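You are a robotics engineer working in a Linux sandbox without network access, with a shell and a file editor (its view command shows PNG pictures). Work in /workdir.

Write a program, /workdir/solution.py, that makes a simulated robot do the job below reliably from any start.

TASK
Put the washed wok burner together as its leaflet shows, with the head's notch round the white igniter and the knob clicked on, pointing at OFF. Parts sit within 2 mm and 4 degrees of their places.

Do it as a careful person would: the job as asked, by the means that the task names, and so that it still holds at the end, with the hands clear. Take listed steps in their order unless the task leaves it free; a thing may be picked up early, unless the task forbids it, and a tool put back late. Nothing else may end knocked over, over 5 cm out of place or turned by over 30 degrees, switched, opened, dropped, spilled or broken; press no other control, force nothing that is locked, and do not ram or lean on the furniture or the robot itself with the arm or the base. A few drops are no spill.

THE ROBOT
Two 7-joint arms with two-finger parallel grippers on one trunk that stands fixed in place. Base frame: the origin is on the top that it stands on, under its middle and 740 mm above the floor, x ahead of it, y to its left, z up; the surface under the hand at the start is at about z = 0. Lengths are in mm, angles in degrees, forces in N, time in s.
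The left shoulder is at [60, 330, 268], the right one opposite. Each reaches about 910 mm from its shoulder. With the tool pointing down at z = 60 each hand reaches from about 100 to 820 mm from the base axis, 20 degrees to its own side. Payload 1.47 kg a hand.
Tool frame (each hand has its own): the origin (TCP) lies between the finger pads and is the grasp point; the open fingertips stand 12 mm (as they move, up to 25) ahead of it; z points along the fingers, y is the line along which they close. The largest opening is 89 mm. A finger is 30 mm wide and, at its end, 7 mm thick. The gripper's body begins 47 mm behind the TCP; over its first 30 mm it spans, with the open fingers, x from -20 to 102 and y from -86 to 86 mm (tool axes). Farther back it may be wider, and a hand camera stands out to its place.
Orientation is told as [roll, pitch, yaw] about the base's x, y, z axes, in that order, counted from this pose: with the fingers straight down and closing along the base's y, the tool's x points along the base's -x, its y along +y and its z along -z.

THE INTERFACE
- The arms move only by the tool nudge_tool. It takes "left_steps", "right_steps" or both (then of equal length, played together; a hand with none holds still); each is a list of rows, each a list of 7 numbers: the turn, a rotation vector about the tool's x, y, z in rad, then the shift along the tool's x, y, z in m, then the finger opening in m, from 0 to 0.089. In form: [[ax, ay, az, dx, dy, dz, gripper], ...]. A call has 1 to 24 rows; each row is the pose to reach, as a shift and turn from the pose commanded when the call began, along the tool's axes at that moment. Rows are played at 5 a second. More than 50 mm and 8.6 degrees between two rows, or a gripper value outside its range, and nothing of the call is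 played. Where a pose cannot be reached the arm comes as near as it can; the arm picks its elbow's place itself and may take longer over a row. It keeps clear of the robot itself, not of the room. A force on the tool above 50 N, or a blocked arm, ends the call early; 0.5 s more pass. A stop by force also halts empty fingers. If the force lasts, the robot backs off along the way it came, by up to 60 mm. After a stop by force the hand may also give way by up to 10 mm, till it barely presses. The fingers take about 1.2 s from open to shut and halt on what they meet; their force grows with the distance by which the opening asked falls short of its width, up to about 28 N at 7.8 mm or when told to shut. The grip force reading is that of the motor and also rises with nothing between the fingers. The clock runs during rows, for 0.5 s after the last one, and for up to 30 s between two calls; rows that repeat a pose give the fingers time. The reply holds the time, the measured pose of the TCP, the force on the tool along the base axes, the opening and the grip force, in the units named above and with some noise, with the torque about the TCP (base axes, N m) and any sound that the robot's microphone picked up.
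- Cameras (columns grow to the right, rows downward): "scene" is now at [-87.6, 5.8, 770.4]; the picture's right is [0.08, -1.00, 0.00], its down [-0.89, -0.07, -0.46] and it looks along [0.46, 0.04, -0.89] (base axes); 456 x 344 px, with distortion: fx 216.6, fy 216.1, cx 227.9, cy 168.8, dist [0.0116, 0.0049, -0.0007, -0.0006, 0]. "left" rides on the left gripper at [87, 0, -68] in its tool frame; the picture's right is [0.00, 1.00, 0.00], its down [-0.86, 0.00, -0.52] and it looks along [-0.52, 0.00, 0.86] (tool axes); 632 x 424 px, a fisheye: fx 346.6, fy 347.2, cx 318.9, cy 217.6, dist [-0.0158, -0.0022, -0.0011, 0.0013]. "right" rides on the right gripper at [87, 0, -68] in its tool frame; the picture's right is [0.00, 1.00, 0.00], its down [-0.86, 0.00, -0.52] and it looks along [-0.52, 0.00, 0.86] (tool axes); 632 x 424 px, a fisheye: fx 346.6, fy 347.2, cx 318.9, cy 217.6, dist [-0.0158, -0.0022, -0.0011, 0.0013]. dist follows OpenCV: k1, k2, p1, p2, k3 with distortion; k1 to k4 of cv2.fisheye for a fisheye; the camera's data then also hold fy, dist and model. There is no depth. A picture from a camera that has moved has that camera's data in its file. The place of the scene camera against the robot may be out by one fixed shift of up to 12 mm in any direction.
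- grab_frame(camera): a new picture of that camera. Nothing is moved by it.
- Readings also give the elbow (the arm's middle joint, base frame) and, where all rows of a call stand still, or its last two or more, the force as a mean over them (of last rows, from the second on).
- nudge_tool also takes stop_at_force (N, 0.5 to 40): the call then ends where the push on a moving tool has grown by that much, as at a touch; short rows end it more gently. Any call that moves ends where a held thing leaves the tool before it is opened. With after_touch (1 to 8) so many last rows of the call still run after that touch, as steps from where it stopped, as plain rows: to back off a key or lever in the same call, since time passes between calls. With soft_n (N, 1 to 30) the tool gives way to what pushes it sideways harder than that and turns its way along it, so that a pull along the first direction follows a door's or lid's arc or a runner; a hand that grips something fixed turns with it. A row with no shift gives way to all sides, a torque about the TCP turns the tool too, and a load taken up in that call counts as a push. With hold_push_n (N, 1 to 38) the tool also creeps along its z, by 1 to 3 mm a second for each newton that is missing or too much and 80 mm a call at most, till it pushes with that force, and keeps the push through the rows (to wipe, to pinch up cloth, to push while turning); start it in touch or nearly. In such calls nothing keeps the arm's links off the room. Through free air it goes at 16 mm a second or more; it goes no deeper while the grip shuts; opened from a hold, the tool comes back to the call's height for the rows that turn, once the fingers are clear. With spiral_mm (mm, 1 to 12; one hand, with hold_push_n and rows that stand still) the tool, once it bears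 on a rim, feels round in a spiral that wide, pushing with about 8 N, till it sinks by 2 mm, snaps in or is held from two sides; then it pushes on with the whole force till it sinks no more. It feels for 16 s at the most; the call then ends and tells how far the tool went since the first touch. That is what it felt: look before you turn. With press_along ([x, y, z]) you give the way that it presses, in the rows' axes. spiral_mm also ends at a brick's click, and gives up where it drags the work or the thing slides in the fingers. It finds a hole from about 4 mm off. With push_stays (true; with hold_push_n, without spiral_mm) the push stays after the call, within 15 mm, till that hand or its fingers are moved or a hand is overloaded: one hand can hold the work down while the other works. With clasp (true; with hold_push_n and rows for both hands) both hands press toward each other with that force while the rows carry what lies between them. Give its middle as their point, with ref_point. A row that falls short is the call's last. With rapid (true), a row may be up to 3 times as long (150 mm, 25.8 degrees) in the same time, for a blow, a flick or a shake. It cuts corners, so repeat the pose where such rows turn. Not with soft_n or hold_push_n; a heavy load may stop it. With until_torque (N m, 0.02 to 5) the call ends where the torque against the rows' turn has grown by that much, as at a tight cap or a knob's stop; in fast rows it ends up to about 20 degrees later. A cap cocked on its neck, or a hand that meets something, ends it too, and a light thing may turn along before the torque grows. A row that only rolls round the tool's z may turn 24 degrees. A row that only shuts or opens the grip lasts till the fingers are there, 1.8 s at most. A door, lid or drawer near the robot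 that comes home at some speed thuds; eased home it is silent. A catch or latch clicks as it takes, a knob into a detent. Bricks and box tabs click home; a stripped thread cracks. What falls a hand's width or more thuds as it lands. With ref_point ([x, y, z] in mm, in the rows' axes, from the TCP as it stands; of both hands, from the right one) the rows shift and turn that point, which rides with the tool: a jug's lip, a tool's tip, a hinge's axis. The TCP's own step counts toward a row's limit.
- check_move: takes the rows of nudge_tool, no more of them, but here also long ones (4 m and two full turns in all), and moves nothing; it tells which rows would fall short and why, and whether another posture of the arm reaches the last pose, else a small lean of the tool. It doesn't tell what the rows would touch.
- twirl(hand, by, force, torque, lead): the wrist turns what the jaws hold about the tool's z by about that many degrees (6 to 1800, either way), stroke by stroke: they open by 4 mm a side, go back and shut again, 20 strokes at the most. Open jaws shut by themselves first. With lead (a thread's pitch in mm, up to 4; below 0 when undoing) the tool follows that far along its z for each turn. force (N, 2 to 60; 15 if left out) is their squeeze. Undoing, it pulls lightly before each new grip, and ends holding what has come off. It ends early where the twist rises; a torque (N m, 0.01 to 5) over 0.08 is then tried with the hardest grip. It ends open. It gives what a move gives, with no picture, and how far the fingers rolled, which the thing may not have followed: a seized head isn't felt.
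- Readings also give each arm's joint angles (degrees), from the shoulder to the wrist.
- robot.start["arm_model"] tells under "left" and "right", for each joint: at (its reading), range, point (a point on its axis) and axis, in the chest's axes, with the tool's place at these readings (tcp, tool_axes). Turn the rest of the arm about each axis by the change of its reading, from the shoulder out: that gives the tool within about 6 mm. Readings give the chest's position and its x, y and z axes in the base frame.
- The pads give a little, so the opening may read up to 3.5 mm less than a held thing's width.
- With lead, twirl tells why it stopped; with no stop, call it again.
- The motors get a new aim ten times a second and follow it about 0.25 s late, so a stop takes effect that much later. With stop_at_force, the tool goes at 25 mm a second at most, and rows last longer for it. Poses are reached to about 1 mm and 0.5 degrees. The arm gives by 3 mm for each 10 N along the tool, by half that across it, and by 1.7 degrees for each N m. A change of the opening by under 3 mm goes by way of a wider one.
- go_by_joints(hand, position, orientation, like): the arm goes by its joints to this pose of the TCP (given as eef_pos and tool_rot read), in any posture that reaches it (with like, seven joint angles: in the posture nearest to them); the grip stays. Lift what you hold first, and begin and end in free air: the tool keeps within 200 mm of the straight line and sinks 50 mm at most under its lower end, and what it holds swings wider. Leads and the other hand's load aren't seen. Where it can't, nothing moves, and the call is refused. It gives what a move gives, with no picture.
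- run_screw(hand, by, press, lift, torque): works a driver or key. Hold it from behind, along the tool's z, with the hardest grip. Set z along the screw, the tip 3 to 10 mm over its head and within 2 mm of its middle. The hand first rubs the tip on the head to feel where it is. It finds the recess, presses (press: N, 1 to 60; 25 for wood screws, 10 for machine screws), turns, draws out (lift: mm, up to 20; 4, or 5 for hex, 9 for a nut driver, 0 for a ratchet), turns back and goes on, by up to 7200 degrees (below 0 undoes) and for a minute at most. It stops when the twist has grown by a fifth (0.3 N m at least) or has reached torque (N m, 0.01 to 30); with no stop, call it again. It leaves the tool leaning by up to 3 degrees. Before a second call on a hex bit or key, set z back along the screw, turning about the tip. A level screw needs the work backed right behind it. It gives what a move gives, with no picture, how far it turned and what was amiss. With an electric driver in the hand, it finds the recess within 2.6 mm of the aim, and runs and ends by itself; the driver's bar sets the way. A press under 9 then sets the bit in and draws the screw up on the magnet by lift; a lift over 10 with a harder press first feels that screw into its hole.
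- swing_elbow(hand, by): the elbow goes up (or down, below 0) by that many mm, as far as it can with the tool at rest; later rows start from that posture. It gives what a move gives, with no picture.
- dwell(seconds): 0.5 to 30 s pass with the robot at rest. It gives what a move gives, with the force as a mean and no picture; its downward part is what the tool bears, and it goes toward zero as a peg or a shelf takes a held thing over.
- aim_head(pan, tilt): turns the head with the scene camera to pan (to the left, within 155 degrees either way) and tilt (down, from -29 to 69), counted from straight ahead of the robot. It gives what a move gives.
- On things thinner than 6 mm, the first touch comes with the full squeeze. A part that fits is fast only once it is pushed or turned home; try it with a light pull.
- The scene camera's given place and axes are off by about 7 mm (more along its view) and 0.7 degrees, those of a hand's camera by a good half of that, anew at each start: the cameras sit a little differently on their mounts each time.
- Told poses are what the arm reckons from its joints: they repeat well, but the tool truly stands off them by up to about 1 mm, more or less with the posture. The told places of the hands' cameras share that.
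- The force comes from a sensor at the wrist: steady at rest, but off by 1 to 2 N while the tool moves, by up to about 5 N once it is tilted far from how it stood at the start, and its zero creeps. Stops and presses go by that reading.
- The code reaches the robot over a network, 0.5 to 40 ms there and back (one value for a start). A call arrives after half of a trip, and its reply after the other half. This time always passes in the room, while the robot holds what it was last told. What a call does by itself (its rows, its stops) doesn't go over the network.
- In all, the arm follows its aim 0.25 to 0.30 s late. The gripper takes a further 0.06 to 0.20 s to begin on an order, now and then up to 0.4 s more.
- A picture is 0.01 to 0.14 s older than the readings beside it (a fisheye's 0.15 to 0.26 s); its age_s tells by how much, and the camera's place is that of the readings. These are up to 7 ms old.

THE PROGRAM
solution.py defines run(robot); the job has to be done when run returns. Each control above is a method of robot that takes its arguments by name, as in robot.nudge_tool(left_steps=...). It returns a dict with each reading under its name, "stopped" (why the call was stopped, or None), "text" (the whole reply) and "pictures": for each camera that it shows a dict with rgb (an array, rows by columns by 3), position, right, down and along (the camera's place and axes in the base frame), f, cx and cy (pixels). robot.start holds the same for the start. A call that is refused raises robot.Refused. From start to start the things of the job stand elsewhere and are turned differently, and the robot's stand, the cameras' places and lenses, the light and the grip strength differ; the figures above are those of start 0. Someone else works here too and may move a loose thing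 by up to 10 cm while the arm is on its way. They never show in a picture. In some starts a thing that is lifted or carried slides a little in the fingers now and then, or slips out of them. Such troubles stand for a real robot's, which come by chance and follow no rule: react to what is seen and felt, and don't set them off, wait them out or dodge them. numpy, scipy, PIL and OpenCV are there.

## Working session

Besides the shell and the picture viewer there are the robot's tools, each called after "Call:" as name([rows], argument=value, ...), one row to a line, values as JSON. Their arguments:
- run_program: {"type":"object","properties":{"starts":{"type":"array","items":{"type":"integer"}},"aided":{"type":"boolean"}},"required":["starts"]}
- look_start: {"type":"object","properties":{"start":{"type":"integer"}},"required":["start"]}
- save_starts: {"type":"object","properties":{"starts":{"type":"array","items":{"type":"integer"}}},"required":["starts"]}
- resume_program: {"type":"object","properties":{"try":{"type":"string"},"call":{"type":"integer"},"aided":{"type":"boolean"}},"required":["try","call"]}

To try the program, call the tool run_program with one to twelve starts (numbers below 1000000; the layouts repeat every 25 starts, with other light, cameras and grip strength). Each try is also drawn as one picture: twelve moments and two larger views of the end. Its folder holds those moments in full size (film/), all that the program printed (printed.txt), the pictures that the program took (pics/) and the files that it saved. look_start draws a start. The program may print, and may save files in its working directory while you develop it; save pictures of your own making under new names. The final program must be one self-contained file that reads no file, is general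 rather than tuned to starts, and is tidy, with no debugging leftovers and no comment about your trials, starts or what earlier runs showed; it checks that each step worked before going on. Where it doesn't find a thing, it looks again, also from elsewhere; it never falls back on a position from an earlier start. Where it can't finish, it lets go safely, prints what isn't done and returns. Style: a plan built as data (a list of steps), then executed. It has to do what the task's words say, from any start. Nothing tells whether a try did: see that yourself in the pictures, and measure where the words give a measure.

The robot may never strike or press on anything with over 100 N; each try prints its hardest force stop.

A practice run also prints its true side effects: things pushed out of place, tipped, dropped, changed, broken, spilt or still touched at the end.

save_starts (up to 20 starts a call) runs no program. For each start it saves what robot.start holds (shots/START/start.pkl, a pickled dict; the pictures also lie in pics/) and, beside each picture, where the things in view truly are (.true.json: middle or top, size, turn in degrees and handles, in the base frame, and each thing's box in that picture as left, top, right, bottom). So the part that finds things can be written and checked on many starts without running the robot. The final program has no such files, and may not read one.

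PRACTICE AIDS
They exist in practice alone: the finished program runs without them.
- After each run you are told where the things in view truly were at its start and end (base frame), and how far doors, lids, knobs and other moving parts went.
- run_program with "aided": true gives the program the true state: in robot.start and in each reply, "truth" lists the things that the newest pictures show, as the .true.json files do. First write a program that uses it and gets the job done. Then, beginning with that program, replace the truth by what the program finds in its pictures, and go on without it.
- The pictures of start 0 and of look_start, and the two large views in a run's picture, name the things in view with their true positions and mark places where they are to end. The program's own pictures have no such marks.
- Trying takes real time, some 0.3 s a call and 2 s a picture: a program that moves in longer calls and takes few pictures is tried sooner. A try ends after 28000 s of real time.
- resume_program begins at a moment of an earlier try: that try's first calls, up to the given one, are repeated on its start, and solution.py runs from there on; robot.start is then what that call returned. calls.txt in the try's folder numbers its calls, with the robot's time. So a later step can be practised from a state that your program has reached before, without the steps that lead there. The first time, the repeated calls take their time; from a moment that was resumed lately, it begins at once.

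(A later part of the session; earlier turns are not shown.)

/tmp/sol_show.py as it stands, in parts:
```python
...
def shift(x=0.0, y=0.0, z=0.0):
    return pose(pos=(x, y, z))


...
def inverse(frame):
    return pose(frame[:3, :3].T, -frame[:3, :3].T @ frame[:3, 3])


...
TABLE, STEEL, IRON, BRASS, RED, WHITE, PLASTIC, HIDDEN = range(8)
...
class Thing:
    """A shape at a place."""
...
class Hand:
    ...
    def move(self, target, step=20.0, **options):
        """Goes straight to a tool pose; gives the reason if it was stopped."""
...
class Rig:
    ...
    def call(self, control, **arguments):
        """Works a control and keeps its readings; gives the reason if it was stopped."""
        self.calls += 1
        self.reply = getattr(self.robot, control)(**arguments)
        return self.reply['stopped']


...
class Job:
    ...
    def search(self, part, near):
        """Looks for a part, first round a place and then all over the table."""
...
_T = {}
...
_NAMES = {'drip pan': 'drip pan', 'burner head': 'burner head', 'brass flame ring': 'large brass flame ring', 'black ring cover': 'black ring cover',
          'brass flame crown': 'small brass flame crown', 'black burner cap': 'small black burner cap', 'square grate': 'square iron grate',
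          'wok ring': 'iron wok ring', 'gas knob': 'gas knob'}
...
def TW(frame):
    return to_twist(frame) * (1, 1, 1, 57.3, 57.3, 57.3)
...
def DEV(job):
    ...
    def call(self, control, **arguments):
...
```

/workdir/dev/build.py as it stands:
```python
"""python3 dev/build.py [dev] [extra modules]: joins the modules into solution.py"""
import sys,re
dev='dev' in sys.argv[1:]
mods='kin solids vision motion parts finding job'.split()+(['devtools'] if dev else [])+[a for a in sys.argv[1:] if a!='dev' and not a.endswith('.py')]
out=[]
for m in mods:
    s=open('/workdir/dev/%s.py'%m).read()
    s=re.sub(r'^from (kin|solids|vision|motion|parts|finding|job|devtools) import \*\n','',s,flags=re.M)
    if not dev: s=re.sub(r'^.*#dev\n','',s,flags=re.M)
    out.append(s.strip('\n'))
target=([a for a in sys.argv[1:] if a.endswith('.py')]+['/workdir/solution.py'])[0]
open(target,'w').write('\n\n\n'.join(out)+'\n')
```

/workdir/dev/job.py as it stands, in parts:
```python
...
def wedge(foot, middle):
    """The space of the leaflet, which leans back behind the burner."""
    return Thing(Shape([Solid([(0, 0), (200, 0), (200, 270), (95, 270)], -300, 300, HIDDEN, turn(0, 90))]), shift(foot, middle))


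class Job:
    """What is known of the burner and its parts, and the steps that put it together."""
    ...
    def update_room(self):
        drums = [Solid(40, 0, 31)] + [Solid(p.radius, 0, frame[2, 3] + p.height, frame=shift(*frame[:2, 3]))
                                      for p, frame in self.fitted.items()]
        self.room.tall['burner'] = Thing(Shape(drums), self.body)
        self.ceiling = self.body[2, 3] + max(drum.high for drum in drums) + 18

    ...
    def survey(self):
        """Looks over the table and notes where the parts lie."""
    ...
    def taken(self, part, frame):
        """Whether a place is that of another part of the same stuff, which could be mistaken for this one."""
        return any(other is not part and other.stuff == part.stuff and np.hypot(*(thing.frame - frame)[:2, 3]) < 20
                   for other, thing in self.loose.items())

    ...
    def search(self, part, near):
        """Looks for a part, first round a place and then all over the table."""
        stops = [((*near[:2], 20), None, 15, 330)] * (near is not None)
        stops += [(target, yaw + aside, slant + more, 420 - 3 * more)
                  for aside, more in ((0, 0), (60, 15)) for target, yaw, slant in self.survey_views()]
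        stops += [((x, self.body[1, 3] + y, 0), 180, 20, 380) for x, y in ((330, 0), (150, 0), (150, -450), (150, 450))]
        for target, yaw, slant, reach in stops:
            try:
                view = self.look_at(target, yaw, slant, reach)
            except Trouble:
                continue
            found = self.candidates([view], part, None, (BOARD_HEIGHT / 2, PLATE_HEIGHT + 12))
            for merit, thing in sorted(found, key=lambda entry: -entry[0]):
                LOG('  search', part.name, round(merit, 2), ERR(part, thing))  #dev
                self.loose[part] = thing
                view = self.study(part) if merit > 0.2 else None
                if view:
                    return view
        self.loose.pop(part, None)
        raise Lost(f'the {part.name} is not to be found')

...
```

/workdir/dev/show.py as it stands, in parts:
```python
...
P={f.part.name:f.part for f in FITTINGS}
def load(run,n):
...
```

View /tmp/m.png

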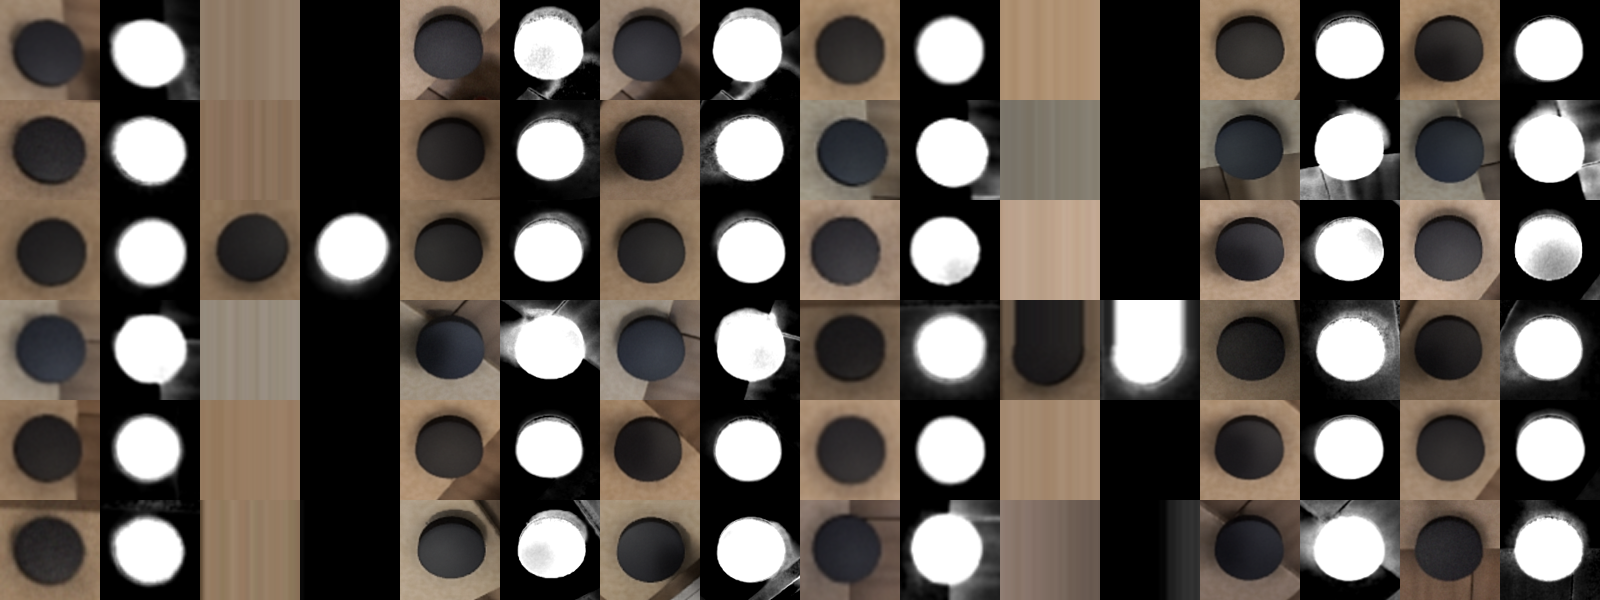

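```bash
cd /workdir; cat dev/t_plan.py dev/restore.py; python3 - <<'E'
s=open('/workdir/dev/job.py').read()
s=s.replace('''        """Whether a place is that of another part of the same stuff, which could be mistaken for this one."""
        return any(other is not part and other.stuff == part.stuff and np.hypot(*(thing.frame - frame)[:2, 3]) < 20
                   for other, thing in self.loose.items())''','''        """Whether a place is that of another part of much the same colour, which could be mistaken for this one."""
        return any(other is not part and (other.stuff == BRASS) == (part.stuff == BRASS)
                   and np.hypot(*(thing.frame - frame)[:2, 3]) < 20 for other, thing in self.loose.items())''')
s=s.replace("stops = [((*near[:2], 20), None, 15, 330)] * (near is not None)","stops = [] if near is None else [((*near[:2], 20), None, 15, 330)]")
open('/workdir/dev/job.py','w').write(s)
E
cat > /tmp/tsv.py <<'E'
import sys,glob,time,re,os,types
sys.path.insert(0,'/workdir/dev')
from show import *
for run in sys.argv[1:]:
    log=open(f'/workdir/runs/{run}/printed.txt').read()
    n=int(re.findall(r'p(\d+)\] room',log)[0])
    vs=[load(run,k) for k in range(n-3,n+1)]; nxt=load(run,n+1)
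    S._T.clear()
    for v in vs: S._T.update(v.truth)
    job=Job(types.SimpleNamespace(start=pickle.load(open('shots/0/start.pkl','rb'))))
    job.body=nxt.st['body']; job.room.tall['leaflet']=Thing(wedge(0,0).shape,nxt.st['leaflet']); job.update_room()
    it=iter(vs); job.look_at=lambda *a:next(it); job.measure_room=lambda:None
    out=[]; S.LOG=lambda *a: out.append(a)
    job.survey()
    def err(p,f): return np.hypot(*(f[:2,3]-S._T[S._NAMES[p.name]]['centre'][:2]))
    print(run,' '.join('%s:%s'%(p.name.split()[-1],'%.0f'%err(p,job.loose[p].frame) if p in job.loose else 'NONE') for p in P.values()),[(a[2],a[3].split('ERR')[1][:22]) for a in out if a[1]=='gas knob'],flush=True)
E
python3 /tmp/tsv.py $(cd runs; ls -d 014_*)
```

```text
"""offline: the planner on the true layouts"""
import sys,os,json,pickle,time
os.system('python3 /workdir/dev/build.py dev /tmp/sol_plan.py'); sys.path.insert(0,'/tmp')
import sol_plan as S
from sol_plan import *
S.LOG=lambda *a:None
class Fake:
    Refused=RuntimeError
    def __init__(s,i):
        s.start=pickle.load(open(f'/workdir/shots/{i}/start.pkl','rb')); s.T={}
        for c in ('scene','left','right'):
            for t in json.load(open(f'/workdir/shots/{i}/pics/000_{c}.true.json'))['things']: s.T[t['name']]=t
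def setup(i):
    r=Fake(i); job=Job(r); T=r.T; b=T['wok burner body']
    job.body=shift(*b['centre'][:2],55)@turn(2,b['yaw']+90)@shift(18); job.update_room()
    job.room.left_wall=b['centre'][1]+590; job.room.tall['leaflet']=wedge(T['wok burner leaflet']['centre'][0]-99,b['centre'][1])
    for f in FITTINGS:
        p=f.part; t=T.get(S._NAMES[p.name])
        if t is None: continue
        fr=shift(*t['centre'][:2],t['centre'][2]-t['size'][2]/2)@turn(2,t['yaw']+{HEAD:-90,KNOB:90}.get(p,0))
        if t['tilt']>1:
            bd=T.get('grate board' if t['centre'][1]>b['centre'][1] else 'burner board')
            d=np.subtract(t['centre'][:2],bd['centre'][:2]) if bd else np.array([-1,0.]); k=np.argmax(abs(d)/(172,160)); ax=np.zeros(3); ax[1-k]=np.sign(d[k])*(1 if k==0 else -1)
            R=Rotation.from_rotvec(ax*np.radians(t['tilt'])).as_matrix(); fr=shift(*t['centre'])@pose(R)@shift(z=-t['size'][2]/2)@pose(fr[:3,:3])
        job.loose[p]=Thing(p.shape,fr)
    return job
if __name__=='__main__':
  for i in map(int,sys.argv[1:]):
    job=setup(i); out=[]
    for f in FITTINGS:
        p=f.part
        if p not in job.loose: out.append(p.name+' unknown'); job.fitted[p]=f.seat; continue
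        t=time.time()
        try:
            hand,hold,tool=job.choose(f,[]); q,s=hand.best_posture(tool,hold.width+hold.slack,True); c,a,d=job.seating(f,hand,hold.grip,hold.width)
            own='right' if job.loose[p].frame[1,3]<0 else 'left'
            out.append('%s:%s%s c%.0f s%.1f seat%.1f d%d %.1fs'%(p.name.split()[-1],hand.side[0],'' if hand.side==own else '(FAR)',hold.cost,s,c,d,time.time()-t))
        except Trouble as e: out.append('%s NONE %.1fs'%(p.name,time.time()-t))
        job.loose.pop(p); job.fitted[p]=f.seat; job.update_room()
    print(i,' | '.join(out),flush=True)
def restore(robot, path):
    job = Job(robot); DEV(job)
    st = _pickle.load(open(path, 'rb'))['state']; P = {f.part.name: f.part for f in FITTINGS}
    job.body = st['body']; job.fitted = {P[n]: f for n, f in st['fitted'].items()}
    job.loose = {P[n]: Thing(P[n].shape, f) for n, f in st['loose'].items()}
    job.room.left_wall = st['wall']; job.room.tall['leaflet'] = wedge(*st['leaflet'][:2, 3]); job.update_room()
    for side, hand in job.hands.items():
        hand.mount = st['mounts'][side]; hand.parked = abs(hand.joints - hand.rest).max() < 15
        hand.order = OPEN if hand.width > 85 else 0
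        if st['part'] and hand.order == 0: hand.take(P[st['part']], st['held'])
    job.rig.calls = st['call']
    return job
014_start0 pan:3 head:4 ring:1 cover:2 crown:2 cap:1 grate:2 ring:2 knob:4 [(np.float64(0.5), ' [0.4 0.9 2. ] yaw -26'), (np.float64(0.2), ' [345.2 416.9   0. ] y'), (np.float64(0.11), ' [441.7 635.7   4.8] y')]
014_start14 pan:0 head:3 ring:0 cover:2 crown:4 cap:1 grate:1 ring:1 knob:1 [(np.float64(0.46), ' [-4.6 -1.6 -6.4] yaw '), (np.float64(0.45), ' [204.6 546.4  -5.3] y'), (np.float64(0.1), ' [66.2 77.7  0. ] yaw ')]
014_start15 pan:1 head:5 ring:1 cover:0 crown:2 cap:1 grate:2 ring:1 knob:5 [(np.float64(0.46), ' [-1.1 -0.  -1.9] yaw '), (np.float64(0.25), ' [282.2 649.7   9. ] y'), (np.float64(0.17), ' [361.6 822.3   9. ] y')]
014_start16 pan:2 head:2 ring:1 cover:1 crown:2 cap:2 grate:1 ring:2 knob:5 [(np.float64(0.44), ' [-4.  -3.7 -8.9] yaw '), (np.float64(0.4), ' [ 326.6 -565.8   -3.6'), (np.float64(0.32), ' [199.6 600.    0. ] y')]
014_start17 pan:3 head:4 ring:2 cover:2 crown:2 cap:5 grate:1 ring:2 knob:2 [(np.float64(0.46), ' [-0.2 -0.6 -8.7] yaw '), (np.float64(0.25), ' [113.5 560.6  -9. ] y'), (np.float64(0.24), ' [ 58.7 151.4   0. ] y')]
014_start2 pan:1 head:8 ring:2 cover:1 crown:1 cap:9 grate:1 ring:1 knob:2 [(np.float64(0.35), ' [-0.3 -2.1 -2.2] yaw '), (np.float64(0.29), ' [247.3 606.8  -2.7] y'), (np.float64(0.19), ' [199.2 192.9  -0. ] y')]
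014_start3 pan:1 head:2 ring:0 cover:0 crown:3 cap:11 grate:2 ring:3 knob:2 [(np.float64(0.4), ' [-1.9 -0.1 -1.5] yaw '), (np.float64(0.38), ' [ 83.  583.6   0.9] y'), (np.float64(0.23), ' [ 59.7 137.1  -9. ] y')]
014_start4 pan:2 head:0 ring:1 cover:1 crown:4 cap:2 grate:3 ring:2 knob:2 [(np.float64(0.47), ' [-1.6  0.3  0.1] yaw '), (np.float64(0.45), ' [246.6 601.8  -6.4] y'), (np.float64(0.08), ' [ 533.5 -169.8   -9. ')]
014_start5 pan:1 head:9 ring:3 cover:5 crown:3 cap:8 grate:2 ring:3 knob:3 [(np.float64(0.41), ' [ 0.2 -2.  -2. ] yaw '), (np.float64(0.35), ' [ 99.1 521.   -7. ] y'), (np.float64(0.17), ' [245.7 814.5  -4.8] y')]
014_start7 pan:2 head:2 ring:1 cover:3 crown:2 cap:4 grate:1 ring:1 knob:1 [(np.float64(0.49), ' [ 0.7 -0.2 -0. ] yaw '), (np.float64(0.22), ' [251.  917.4  -4.5] y'), (np.float64(0.22), ' [204.6 696.5  -4.2] y')]
014_start8 pan:1 head:3 ring:0 cover:2 crown:0 cap:1 grate:2 ring:2 knob:4 [(np.float64(0.56), ' [ 1.3 -0.7 -1.2] yaw '), (np.float64(0.23), ' [ 84.4 604.2  -2.1] y')]
014_start9 pan:2 head:9 ring:2 cover:3 crown:0 cap:3 grate:2 ring:2 knob:2 [(np.float64(0.37), ' [ 41.7 640.3  -6. ] y'), (np.float64(0.3), ' [ 1.6  4.  -1. ] yaw '), (np.float64(0.14), ' [ 321.4 -430.6   -4.4')]
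```

```bash
cd /workdir; grep -h -B6 -A3 -E "met something|missed|no way|not reach|stay put|cannot go" runs/014_start*/printed.txt | cut -c1-175 | head -90; grep -h "  down" runs/014_start*/printed.txt | awk '{print}' | python3 -c "
import sys,re,numpy as np
a=np.array([[float(x) for x in re.findall(r'-?\d+\.\d*',l.split('down')[1])] for l in sys.stdin]); print(len(a),np.percentile(a,[0,5,25,50,75,95,100],axis=0).round(2))"
```

```text
[311 p66]   lowered drop 0 True seen [0.66 0.72 0.26 0.16] [-0.4 -0.5 -2.3]
[317 p67]   burner [0.71 0.67 0.14 0.69 0.78 0.53 0.71 0.75] [ 0.52 -0.29 -0.2   0.09  0.09 -0.02] [[0.1, -0.2], [0.4, -0.2], [-0.7, -0.2], [-0.2, -0.1], [0.7, -0.2], [0.5, -0
[317 p67]   check 1 0.8 [0.33 0.48 0.04 0.2 ] at [349.6  41.4 103.6] t0.0 y0.0 | ERR [-0.4  1.4  0.6] yaw 0.0 true tilt 0
done: put on the wok ring
[317 p67] == gas knob 317 456.2
[317 p67]   choose left cost 11.5 hold cost 3.0 up 0 yaw -144 tilt 17
[320 p67] REFUSED go_by_joints it found no way there; nothing moved [ 81.  21.  -2. 106.  12.  53.  87.]
[322 p67] REFUSED go_by_joints it found no way there; nothing moved [ 81.  21.  -2. 106.  12.  53.  87.]
[324 p67] REFUSED go_by_joints it found no way there; nothing moved [ 81.  21.  -2. 106.  12.  53.  87.]
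[327 p68]   recognise gas knob 1 0.74 at [ 122.3 -218.     0.1] t0.1 y64.2 | ERR [-0.7  2.   0.1] yaw 0.2 true tilt 0
[327 p68]   choose left cost 8.7 hold cost 3.0 up 0 yaw -116 tilt 12
[330 p69]   recognise gas knob 2 0.74 at [ 122.7 -217.9    0.5] t0.2 y64.1 | ERR [-0.3  2.1  0.5] yaw 0.1 true tilt 0
--
[380 p81]   choose left cost 13.8 hold cost 10.0 up 0 yaw 179 tilt 9
[388 p82]   recognise gas knob 1 0.78 at [ 153.8 -255.6    0.2] t0.2 y164.1 | ERR [-1.1 -0.6  0.2] yaw 0.1 true tilt 0
[388 p82]   choose left cost 6.7 hold cost 3.0 up 0 yaw 164 tilt 12
[391 p83]   recognise gas knob 2 0.77 at [ 153.9 -255.7    0.5] t0.5 y163.3 | ERR [-1.  -0.7  0.5] yaw -0.7 true tilt 0
[391 p83]   choose left cost 6.6 hold cost 3.0 up 0 yaw 163 tilt 12
[394 p83]   down [-0.25  0.19 -8.27 -0.   -0.12 -0.05]
gas knob: the fingers met something beside the gas knob
[397 p83] == gas knob 397 576.7
[397 p83]   choose left cost 10.1 hold cost 7.0 up 0 yaw -137 tilt 12
[400 p84]   recognise gas knob 1 0.77 at [ 154.1 -255.7    0.5] t0.2 y162.8 | ERR [-0.9 -0.7  0.5] yaw -1.2 true tilt 0
--
[237 p50]   recognise black burner cap 1 0.89 at [400.1 203.6   7.9] t0.2 y0.0 | ERR [ 0.1  0.6 -1.1] yaw 0.0 true tilt 0
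[237 p50]   choose left cost 2.2 hold cost 0.0 up 0 yaw 135 tilt 0
[240 p51]   recognise black burner cap 2 0.88 at [400.1 204.    8. ] t0.2 y0.0 | ERR [ 0.1  1.  -1. ] yaw 0.0 true tilt 0
[240 p51]   choose left cost 2.2 hold cost 0.0 up 0 yaw 135 tilt 0
[243 p51]   down [ 0.11 -0.28  0.39 -0.06 -0.26  0.  ]
[244 p51]   gripped 0.0 42.9
black burner cap: the fingers missed the black burner cap
[248 p51] == black burner cap 248 365.8
[248 p51]   choose left cost 3.2 hold cost 0.0 up 0 yaw -150 tilt 0
[251 p52]   recognise black burner cap 1 0.88 at [458.7 252.3   7.8] t0.4 y-0.0 | ERR [ 0.7  1.3 -1.2] yaw 0.0 true tilt 0
--
[206 p43]   choose right cost 1.3 hold cost 0.0 up 0 yaw -105 tilt 0
[209 p44]   recognise brass flame crown 1 0.66 at [165.7  93.   -0. ] t0.3 y0.0 | ERR [ 0.7 -0.1 -0. ] yaw 0.0 true tilt 0
[209 p44]   choose right cost 1.0 hold cost 0.0 up 0 yaw -105 tilt 0
[212 p45]   recognise brass flame crown 2 0.65 at [165.7  92.9  -0.3] t0.4 y-0.0 | ERR [ 0.7 -0.2 -0.3] yaw 0.0 true tilt 0
[212 p45]   choose right cost 1.0 hold cost 0.0 up 0 yaw -105 tilt 0
[215 p45]   down [-0.32 -0.43 -4.7  -0.06  0.05 -0.  ]
brass flame crown: the fingers met something beside the brass flame crown
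[218 p45] == brass flame crown 218 329.0
[218 p45]   choose left cost 1.7 hold cost 0.0 up 0 yaw 120 tilt 0
[224 p46]   recognise brass flame crown 1 0.76 at [166.1  92.1  -0.3] t0.1 y-0.0 | ERR [ 1.  -0.9 -0.3] yaw 0.0 true tilt 0
[224 p46]   choose left cost 1.3 hold cost 0.0 up 0 yaw 120 tilt 0
[227 p47]   recognise brass flame crown 2 0.76 at [165.9  92.1  -0.3] t0.1 y-0.0 | ERR [ 0.9 -0.9 -0.3] yaw 0.0 true tilt 0
[227 p47]   choose left cost 1.3 hold cost 0.0 up 0 yaw 120 tilt 0
[230 p47]   down [ 0.2   0.06 -4.13  0.15 -0.04 -0.2 ]
brass flame crown: the fingers met something beside the brass flame crown
[233 p47] == brass flame crown 233 351.4
[233 p47]   choose left cost 2.4 hold cost 0.0 up 0 yaw 60 tilt 0
[236 p48]   recognise brass flame crown 1 0.77 at [165.8  92.1  -0.2] t0.1 y-0.0 | ERR [ 0.8 -0.9 -0.2] yaw 0.0 true tilt 0
--
[120 p32]   check 1 0.67 [0.88 0.34 0.21 0.  ] at [323.6  28.9  55.4] t0.1 y-31.7 | ERR [ 1.6 -1.1 -0.1] yaw 0.0 true tilt 0
done: put on the drip pan
[120 p32] == burner head 120 187.1
[120 p32]   choose left cost 5.9 hold cost 0.0 up 0 yaw -51 tilt 17
[126 p33]   recognise burner head 1 0.77 at [ 202.3 -182.6    6.2] t17.6 y119.1 | ERR [ 1.1 -0.6  0.4] yaw -1.9 true tilt 17
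[126 p33]   choose left cost 6.0 hold cost 0.0 up 0 yaw -52 tilt 18
[127 p33] REFUSED go_by_joints it found no way there; nothing moved [  90.   17.   -6.  116.  -22.   47. -133.]
[128 p33] REFUSED go_by_joints it found no way there; nothing moved [ 84.  15.  -6. 113.   2.  52. -93.]
[130 p33] REFUSED go_by_joints it found no way there; nothing moved [  90.   17.   -6.  116.  -22.   47. -133.]
burner head: the left arm finds no way
[130 p33] == burner head 130 198.9
[130 p33]   choose left cost 7.2 hold cost 0.0 up 0 yaw -70 tilt 18
[133 p34]   recognise burner head 1 0.78 at [ 202.5 -182.6    5.8] t17.9 y119.1 | ERR [ 1.2 -0.6 -0. ] yaw -1.9 true tilt 17
[133 p34]   choose left cost 7.3 hold cost 0.0 up 0 yaw -70 tilt 18
[135 p34] REFUSED go_by_joints it found no way there; nothing moved [  84.   17.    0.  116.  -25.   48. -149.]
[137 p34] REFUSED go_by_joints it found no way there; nothing moved [  84.   17.    0.  116.  -25.   48. -149.]
[139 p34] REFUSED go_by_joints it found no way there; nothing moved [  84.   17.    0.  116.  -25.   48. -149.]
burner head: the left arm finds no way
[139 p34] == burner head 139 207.0
[139 p34]   choose right cost 7.9 hold cost 6.0 up 0 yaw -110 tilt 25
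[145 p35]   recognise burner head 1 0.68 at [ 203.2 -183.3    6.5] t18.3 y121.6 | ERR [ 1.8 -1.3  0.7] yaw 0.6 true tilt 17
121 [[-1.03 -0.81 -8.27 -0.35 -0.3  -0.32]
 [-0.49 -0.42 -0.76 -0.17 -0.25 -0.2 ]
 [-0.23 -0.15 -0.31 -0.07 -0.13 -0.09]
 [ 0.    0.04 -0.01  0.   -0.06  0.  ]
 [ 0.23  0.23  0.21  0.09  0.07  0.1 ]
 [ 0.45  0.47  0.7   0.2   0.19  0.2 ]
 [ 0.77  0.99  1.02  0.3   0.37  0.33]]
```

```bash
cd /workdir; grep -h -E "==|entry|felt|lowered|check|burner \[" runs/014_start8/printed.txt | cut -c1-190 | sed -n 1,62p
```

```text
[83 p24] == drip pan 83 122.0
[102 p28]   burner [0.56] [ 0.49  0.44  0.69  0.03 -0.03 -0.06] []
[103 p28]   entry [-0.54  0.09 -0.03  0.23  0.07 -0.08]
[104 p28]   felt [0.77 0.34 0.24 0.  ]
[106 p29]   burner [0.49] [ 0.4   0.2   0.67 -0.01 -0.03 -0.02] []
[106 p29]   lowered drop 0 True seen [1.09 1.15 0.7  0.  ] [ 0.2 -0.3  0.1]
[110 p30]   burner [0.58] [ 0.39 -0.    0.85 -0.01 -0.06  0.02] []
[111 p30]   entry [ 0.36 -0.15 -0.36  0.2   0.17  0.  ]
[112 p30]   felt [0.57 1.09 0.26 0.  ]
[114 p31]   burner [0.5] [ 0.38  0.23  0.6   0.02 -0.01 -0.04] []
[114 p31]   lowered drop 0 True seen [0.69 1.46 0.35 0.  ] [ 0.2 -0.4  0.4]
[120 p32]   burner [0.64] [ 0.47  0.48  0.65  0.04  0.02 -0.05] []
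[120 p32]   check 1 0.67 [0.88 0.34 0.21 0.  ] at [323.6  28.9  55.4] t0.1 y-31.7 | ERR [ 1.6 -1.1 -0.1] yaw 0.0 true tilt 0
[120 p32] == burner head 120 187.1
[130 p33] == burner head 130 198.9
[139 p34] == burner head 139 207.0
[160 p38]   burner [0.66 0.5 ] [ 0.16  0.35  0.43 -0.04  0.02  0.  ] [[0.3, -0.7]]
[161 p38]   entry [-0.32 -0.5   0.31 -0.01 -0.02  0.23]
[162 p38]   felt [ 0.64 -0.25  0.11  0.2 ]
[164 p39]   burner [0.76 0.37] [ 0.05  0.26  0.53 -0.21 -0.16 -0.11] [[0.3, -0.6]]
[164 p39]   lowered drop 0 True seen [ 0.47 -0.28  0.15  1.  ] [ 0.2 -0.9  0.1]
[170 p40]   burner [0.7  0.54] [0.24 0.21 0.55 0.03 0.   0.03] [[0.4, -0.6]]
[170 p40]   check 1 0.68 [ 0.62 -0.42  0.37  0.58] at [323.5  29.1  54.7] t0.4 y178.9 | ERR [ 1.5 -0.8 -0.3] yaw 1.9 true tilt 0
[174 p41]   burner [0.76 0.65] [-0.17 -0.01  0.18 -0.   -0.15  0.01] [[0.4, -0.6]]
[174 p41]   check 2 0.44 [ 0.53 -0.21  0.29  0.4 ] at [323.3  29.2  54.9] t0.3 y178.7 | ERR [ 1.3 -0.7 -0.1] yaw 1.7 true tilt 0
[174 p41] == brass flame ring 174 260.9
[196 p45]   burner [0.76 0.55 0.27] [ 0.13  0.72  0.26 -0.11  0.12 -0.26] [[0.5, -0.6], [0.2, -0.7]]
[197 p45]   entry [-0.38  0.09  0.12  0.26  0.06  0.22]
[198 p45]   felt [0.18 3.52 0.08 0.  ]
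[200 p46]   burner [0.77 0.56 0.15] [ 0.25  0.94  0.24 -0.07  0.07 -0.29] [[0.5, -0.6], [0.3, -0.8]]
[200 p46]   lowered drop 4 False seen [0.26 3.76 0.12 0.  ] [ 0.4 -0.1 -2. ]
[206 p47]   burner [0.77 0.61 0.24] [ 0.01  0.72  0.2  -0.14  0.09 -0.28] [[0.4, -0.5], [0.6, -0.9]]
[206 p47]   check 1 0.7 [0.53 0.02 0.16 0.  ] at [323.7  28.7  77.1] t0.2 y-152.1 | ERR [ 1.7 -1.3 -0.4] yaw 0.0 true tilt 0
[206 p47] == black ring cover 206 305.0
[227 p51]   burner [0.66 0.68 0.3  0.55] [ 0.21 -0.17  0.25 -0.11  0.15  0.13] [[0.5, -0.5], [0.8, -0.6], [0.4, -1.0]]
[228 p51]   entry [-0.61 -0.14  0.39  0.11 -0.13  0.21]
[229 p51]   felt [0.56 0.38 0.27 0.  ]
[231 p52]   burner [0.65 0.72 0.44 0.62] [ 0.24 -0.05  0.22 -0.08  0.1   0.07] [[0.6, -0.4], [0.8, -0.6], [0.1, -1.1]]
[231 p52]   lowered drop 0 True seen [1.11 0.43 0.32 0.  ] [-0.2 -1.1  0.4]
[235 p53]   burner [0.66 0.67 0.32 0.59] [ 0.16 -0.18  0.04 -0.08  0.16  0.1 ] [[0.5, -0.4], [0.8, -0.5], [0.2, -0.9]]
[236 p53]   entry [ 0.39 -0.21  0.18  0.18  0.16  0.08]
[237 p53]   felt [0.69 0.83 0.39 0.  ]
[239 p54]   burner [0.66 0.71 0.26 0.59] [ 0.14 -0.17  0.25 -0.05  0.11  0.09] [[0.6, -0.4], [0.8, -0.4], [0.0, -1.1]]
[239 p54]   lowered drop 0 True seen [0.7  0.37 0.3  0.  ] [ 0.1 -1.2  0.2]
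[244 p55]   burner [0.68 0.68 0.32 0.73] [ 0.06 -0.37  0.18  0.1   0.06  0.  ] [[0.7, -0.4], [0.7, -0.4], [0.0, -1.1]]
[244 p55]   check 1 0.74 [0.62 0.44 0.18 0.  ] at [323.4  29.8  84.5] t0.2 y-1.7 | ERR [ 1.4 -1.2  0.5] yaw 0.0 true tilt 0
[244 p55] == brass flame crown 244 355.5
[264 p59]   burner [0.65 0.71 0.47 0.46 0.65] [-0.19  0.86  0.25 -0.12  0.16 -0.14] [[0.7, -0.4], [0.6, -0.4], [-0.1, -0.9], [0.0, 0.1]]
[265 p59]   entry [ 0.15 -0.21  0.26  0.15  0.06 -0.16]
[266 p59]   felt [ 0.71 -0.36  0.16  0.  ]
[268 p60]   burner [0.62 0.58 0.34 0.41 0.56] [-0.29  0.85  0.17 -0.14  0.27 -0.15] [[0.8, -0.2], [0.6, -0.3], [-0.2, -0.8], [-0.1, 0.3]]
[268 p60]   lowered drop 0 True seen [ 0.52 -0.02  0.08  0.  ] [0.4 0.3 0.1]
[274 p61]   burner [0.66 0.67 0.43 0.61 0.74] [-0.22  0.93  0.18 -0.02  0.17 -0.16] [[0.8, -0.2], [0.5, -0.2], [0.0, -0.7], [-0.2, 0.2]]
[274 p61]   check 1 0.75 [0.76 0.06 1.15 0.  ] at [324.   30.1  77.1] t1.2 y-46.7 | ERR [ 1.  -0.7  0.1] yaw 0.0 true tilt 0
[274 p61] == black burner cap 274 393.1
[292 p65]   burner [0.57 0.6  0.34 0.35 0.61 0.58] [-0.24  0.62  0.29 -0.1   0.23 -0.14] [[0.7, -0.2], [0.5, -0.2], [0.1, -0.6], [-0.2, 0.3], [0.6, 0.3]]
[293 p65]   entry [ 0.51 -0.31 -0.17 -0.07 -0.23 -0.26]
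[294 p65]   felt [ 0.8  -0.41  0.24  0.  ]
[296 p66]   burner [0.55 0.59 0.31 0.3  0.57 0.28] [-0.25  0.65  0.01 -0.09  0.25 -0.1 ] [[0.7, -0.2], [0.5, -0.1], [0.1, -0.6], [-0.2, 0.3], [0.8, 0.3]]
[296 p66]   lowered drop 0 True seen [0.75 0.03 0.57 0.  ] [ 0.5 -0.1  0.6]
[302 p67]   burner [0.65 0.63 0.28 0.57 0.68 0.  ] [-0.3   0.77  0.01 -0.18  0.21 -0.16] [[0.7, -0.3], [0.4, -0.2], [-0.1, -0.6], [-0.1, 0.4], [0.8, 0.3]]
[302 p67]   check 1 0.69 [ 0.37 -0.57  1.23  0.  ] at [323.9  29.6  85.8] t1.3 y-31.6 | ERR [ 0.  -0.4 -1.2] yaw 0.0 true tilt 0
```

```bash
cd /workdir; python3 - <<'E'
import re,glob,numpy as np,collections
np.set_printoptions(precision=2,suppress=True)
d=collections.defaultdict(list); c=collections.defaultdict(list)
for f in glob.glob('runs/014_*/printed.txt'):
    cur=None
    for l in open(f):
        m=re.search(r'== (.*) \d+ [\d.]+',l)
        if m: cur=m.group(1)
        m=re.search(r'recognise (.*) 2 ([\d.]+) at \[(.*?)\].*true tilt (\d+)',l)
        if m and m.group(4)=='0': z=float(m.group(3).split()[2]); d[m.group(1)].append(z-9*(z>4.5))
        m=re.search(r'check 1 [\d.]+ \[(.*?)\]',l)
        if m: c[cur].append([float(x) for x in m.group(1).split()])
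for k in d: print('%-18s'%k,len(d[k]),'z bias %.2f sd %.2f'%(np.median(d[k]),np.std(d[k])),'check',np.median(c[k],0),np.max(c[k],0))
E
for s in 8 17 16; do tail -25 runs/014_start$s/printed.txt | grep -v "^\[" | head -5; done; ls runs/014_start8 | grep -v pkl; python3 -c "
import pickle
r=pickle.load(open('runs/014_start8/p060.pkl','rb'))
for t in r['truth']: print(t)"
```

```text
drip pan           13 z bias 0.40 sd 0.28 check [0.54 0.61 0.2  0.  ] [0.94 0.94 0.3  0.  ]
burner head        9 z bias 0.40 sd 0.19 check [ 0.37 -0.17  0.25  0.17] [0.66 0.18 0.4  0.58]
black ring cover   4 z bias 0.50 sd 33.59 check [0.76 0.04 0.19 0.  ] [2.79 0.44 0.4  0.  ]
brass flame crown  12 z bias -0.30 sd 0.10 check [ 0.45 -0.09  1.08  0.  ] [0.8  0.47 2.49 0.  ]
black burner cap   13 z bias -0.90 sd 0.16 check [ 0.42 -0.57  0.71  0.  ] [ 0.93 -0.12  1.23  0.  ]
wok ring           5 z bias 0.20 sd 0.39 check [0.46 0.18 0.09 0.12] [1.16 0.53 0.28 0.57]
gas knob           12 z bias 0.50 sd 0.20 check [0.52 0.46 0.68 0.47] [1.58 1.12 1.43 0.93]
brass flame ring   7 z bias -0.40 sd 0.16 check [ 0.54 -0.13  0.23  0.  ] [1.09 0.42 0.43 0.  ]
square grate       1 z bias -0.50 sd 0.00 check [ 0.47 -0.54  0.12  0.12] [ 0.78 -0.33  0.26  0.33]
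done: put on the wok ring
done: put on the gas knob
done: take the hands away
done: put on the wok ring
done: put on the gas knob
done: take the hands away
done: put on the wok ring
done: put on the gas knob
done: take the hands away
calls.txt
film
film.png
pics
printed.txt
solution.py
{'name': 'wok burner body', 'centre': [304.0, 31.0, 44.0], 'size': [220.0, 275.0, 87.0], 'yaw': -92.0, 'tilt': 0, 'foot_top_z': [0.0, 87.0]}
{'name': 'drip pan', 'centre': [322.0, 30.0, 63.0], 'size': [150.0, 150.0, 15.0], 'yaw': -121.0, 'tilt': 0, 'foot_top_z': [55.0, 70.0]}
{'name': 'burner head', 'centre': [322.0, 30.0, 72.0], 'size': [101.0, 101.0, 34.0], 'yaw': -93.0, 'tilt': 0, 'foot_top_z': [55.0, 89.0]}
{'name': 'large brass flame ring', 'centre': [322.0, 30.0, 84.0], 'size': [94.0, 94.0, 13.0], 'yaw': -1.0, 'tilt': 0, 'foot_top_z': [77.0, 90.0]}
{'name': 'black ring cover', 'centre': [322.0, 31.0, 89.0], 'size': [103.0, 103.0, 10.0], 'yaw': -22.0, 'tilt': 0, 'foot_top_z': [84.0, 94.0]}
{'name': 'small brass flame crown', 'centre': [323.0, 31.0, 85.0], 'size': [34.0, 34.0, 16.0], 'yaw': 167.0, 'tilt': 1, 'foot_top_z': [77.0, 93.0]}
{'name': 'small black burner cap', 'centre': [397.0, 228.0, 14.0], 'size': [43.0, 43.0, 10.0], 'yaw': 42.0, 'tilt': 0, 'foot_top_z': [9.0, 20.0]}
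{'name': 'square iron grate', 'centre': [449.0, 473.0, 32.0], 'size': [168.0, 168.0, 55.0], 'yaw': 45.0, 'tilt': 3, 'foot_top_z': [0.0, 64.0]}
{'name': 'iron wok ring', 'centre': [493.0, -370.0, 24.0], 'size': [130.0, 130.0, 30.0], 'yaw': 130.0, 'tilt': 0, 'foot_top_z': [9.0, 39.0]}
{'name': 'gas knob', 'centre': [312.0, -375.0, 23.0], 'size': [36.0, 36.0, 28.0], 'yaw': -156.0, 'tilt': 0, 'foot_top_z': [9.0, 37.0]}
{'name': 'wok burner leaflet', 'centre': [651.0, 26.0, 133.0], 'size': [420.0, 193.0, 265.0], 'yaw': -90.0, 'tilt': 0, 'foot_top_z': [0.0, 265.0]}
{'name': 'burner board', 'centre': [372.0, -275.0, 5.0], 'size': [345.0, 320.0, 9.0], 'yaw': -90.0, 'tilt': 0, 'foot_top_z': [0.0, 9.0]}
{'name': 'grate board', 'centre': [350.0, 362.0, 5.0], 'size': [345.0, 320.0, 9.0], 'yaw': -89.0, 'tilt': 0, 'foot_top_z': [0.0, 9.0]}
```

```bash
cd /workdir; cat > dev/x8.py <<'E'
def run(robot):
    job = Job(robot); DEV(job); hand = job.hands['left']
    rng = np.random.default_rng(0)
    for k in range(4):
        target = shift(*rng.normal(0, 15, 3)) @ hand.aim
        hand.move(target, step=5, stop_at_force=8)
        print('move   ', TW(inverse(target) @ hand.tool))
        hand.rig.call('dwell', seconds=0.5)
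        print(' dwell ', TW(inverse(target) @ hand.tool))
        for _ in range(2):
            hand.move(target @ inverse(hand.tool) @ hand.aim, step=5, stop_at_force=8)
            print(' fix   ', TW(inverse(target) @ hand.tool))
        for _ in range(2):
            target = shift(z=-3) @ target
            hand.move(shift(z=-3) @ hand.aim, step=2, stop_at_force=4)
            print(' down  ', TW(inverse(target) @ hand.tool))
E
python3 dev/build.py dev x8
```

```text
(no output)
```

Call:
run_program(starts=[0], aided=true)

```text
start 0: the program ran to its end; ended at 23 s after 24 calls; force stops 0; side effects: none; picture: runs/015_start0/film.png
truly, at the start (base frame, mm): wok burner body middle [331.0, 40.0, 44.0], turned -90.0 degrees; drip pan middle [442.0, -187.0, 17.0], turned -90.0 degrees; burner head middle [107.0, -115.0, 17.0], turned 74.0 degrees; large brass flame ring middle [232.0, 538.0, 12.0], turned 12.0 degrees; black ring cover middle [182.0, 285.0, 11.0], turned -1.0 degrees; small brass flame crown middle [237.0, 430.0, 17.0], turned -120.0 degrees; small black burner cap middle [470.0, 195.0, 14.0], turned 46.0 degrees; square iron grate middle [494.0, 457.0, 32.0], turned 137.0 degrees; iron wok ring middle [389.0, -439.0, 24.0], turned -31.0 degrees; gas knob middle [123.0, -220.0, 14.0], turned -26.0 degrees; wok burner leaflet middle [642.0, 40.0, 133.0], turned -90.0 degrees; grate board middle [372.0, 355.0, 5.0], turned -90.0 degrees; burner board middle [372.0, -275.0, 5.0], turned -90.0 degrees
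truly, at the end (base frame, mm): wok burner body middle [331.0, 40.0, 44.0], turned -90.0 degrees; drip pan middle [442.0, -187.0, 17.0], turned -90.0 degrees; burner head middle [107.0, -115.0, 17.0], turned 74.0 degrees; large brass flame ring middle [232.0, 538.0, 12.0], turned 12.0 degrees; black ring cover middle [182.0, 285.0, 11.0], turned -1.0 degrees; small brass flame crown middle [237.0, 430.0, 17.0], turned -120.0 degrees; small black burner cap middle [470.0, 195.0, 14.0], turned 46.0 degrees; square iron grate middle [494.0, 457.0, 32.0], turned 137.0 degrees; iron wok ring middle [389.0, -439.0, 24.0], turned -31.0 degrees; gas knob middle [123.0, -220.0, 14.0], turned -26.0 degrees; wok burner leaflet middle [642.0, 40.0, 133.0], turned -90.0 degrees; grate board middle [372.0, 355.0, 5.0], turned -90.0 degrees; burner board middle [372.0, -275.0, 5.0], turned -90.0 degrees
move    [ 0.18 -0.02  0.81  0.    0.    0.  ]
 dwell  [ 0.18 -0.12  0.61  0.    0.    0.  ]
 fix    [ 0.39 -0.22 -0.39  0.    0.    0.  ]
 fix    [-0.71 -0.22 -0.59  0.    0.1   0.  ]
 down   [-0.91  0.18 -0.2   0.    0.1   0.  ]
 down   [-0.81  0.18  0.    0.    0.1   0.  ]
move    [-0.37 -0.42 -0.16  0.    0.    0.  ]
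 dwell  [-0.37 -0.02  0.04  0.    0.    0.  ]
 fix    [ 0.73 -0.42  0.34  0.    0.    0.  ]
 fix    [-0.27 -0.02  0.14  0.    0.1   0.  ]
 down   [-0.47  0.08 -0.36  0.    0.1   0.  ]
 down   [ 0.03 -0.02  0.24  0.    0.1   0.  ]
move    [ 0.15 -0.37  0.17  0.    0.1   0.  ]
 dwell  [ 0.15 -0.17  0.37  0.    0.    0.  ]
 fix    [ 0.05 -0.17  0.27  0.    0.    0.  ]
 fix    [ 0.06 -0.17 -0.63  0.    0.    0.  ]
 down   [-0.04 -0.27 -0.53  0.    0.1   0.  ]
 down   [-0.25 -0.27 -0.33  0.    0.1   0.  ]
move    [-0.22 -0.45 -0.16  0.    0.    0.  ]
 dwell  [-0.42 -0.35 -0.06  0.    0.    0.  ]
 fix    [0.58 0.65 0.04 0.   0.   0.  ]
 fix    [-0.32 -0.45  0.04  0.    0.1   0.  ]
 down   [-0.52 -0.45  0.24  0.    0.1   0.  ]
 down   [-0.32 -0.55  0.84  0.    0.1   0.  ]
```

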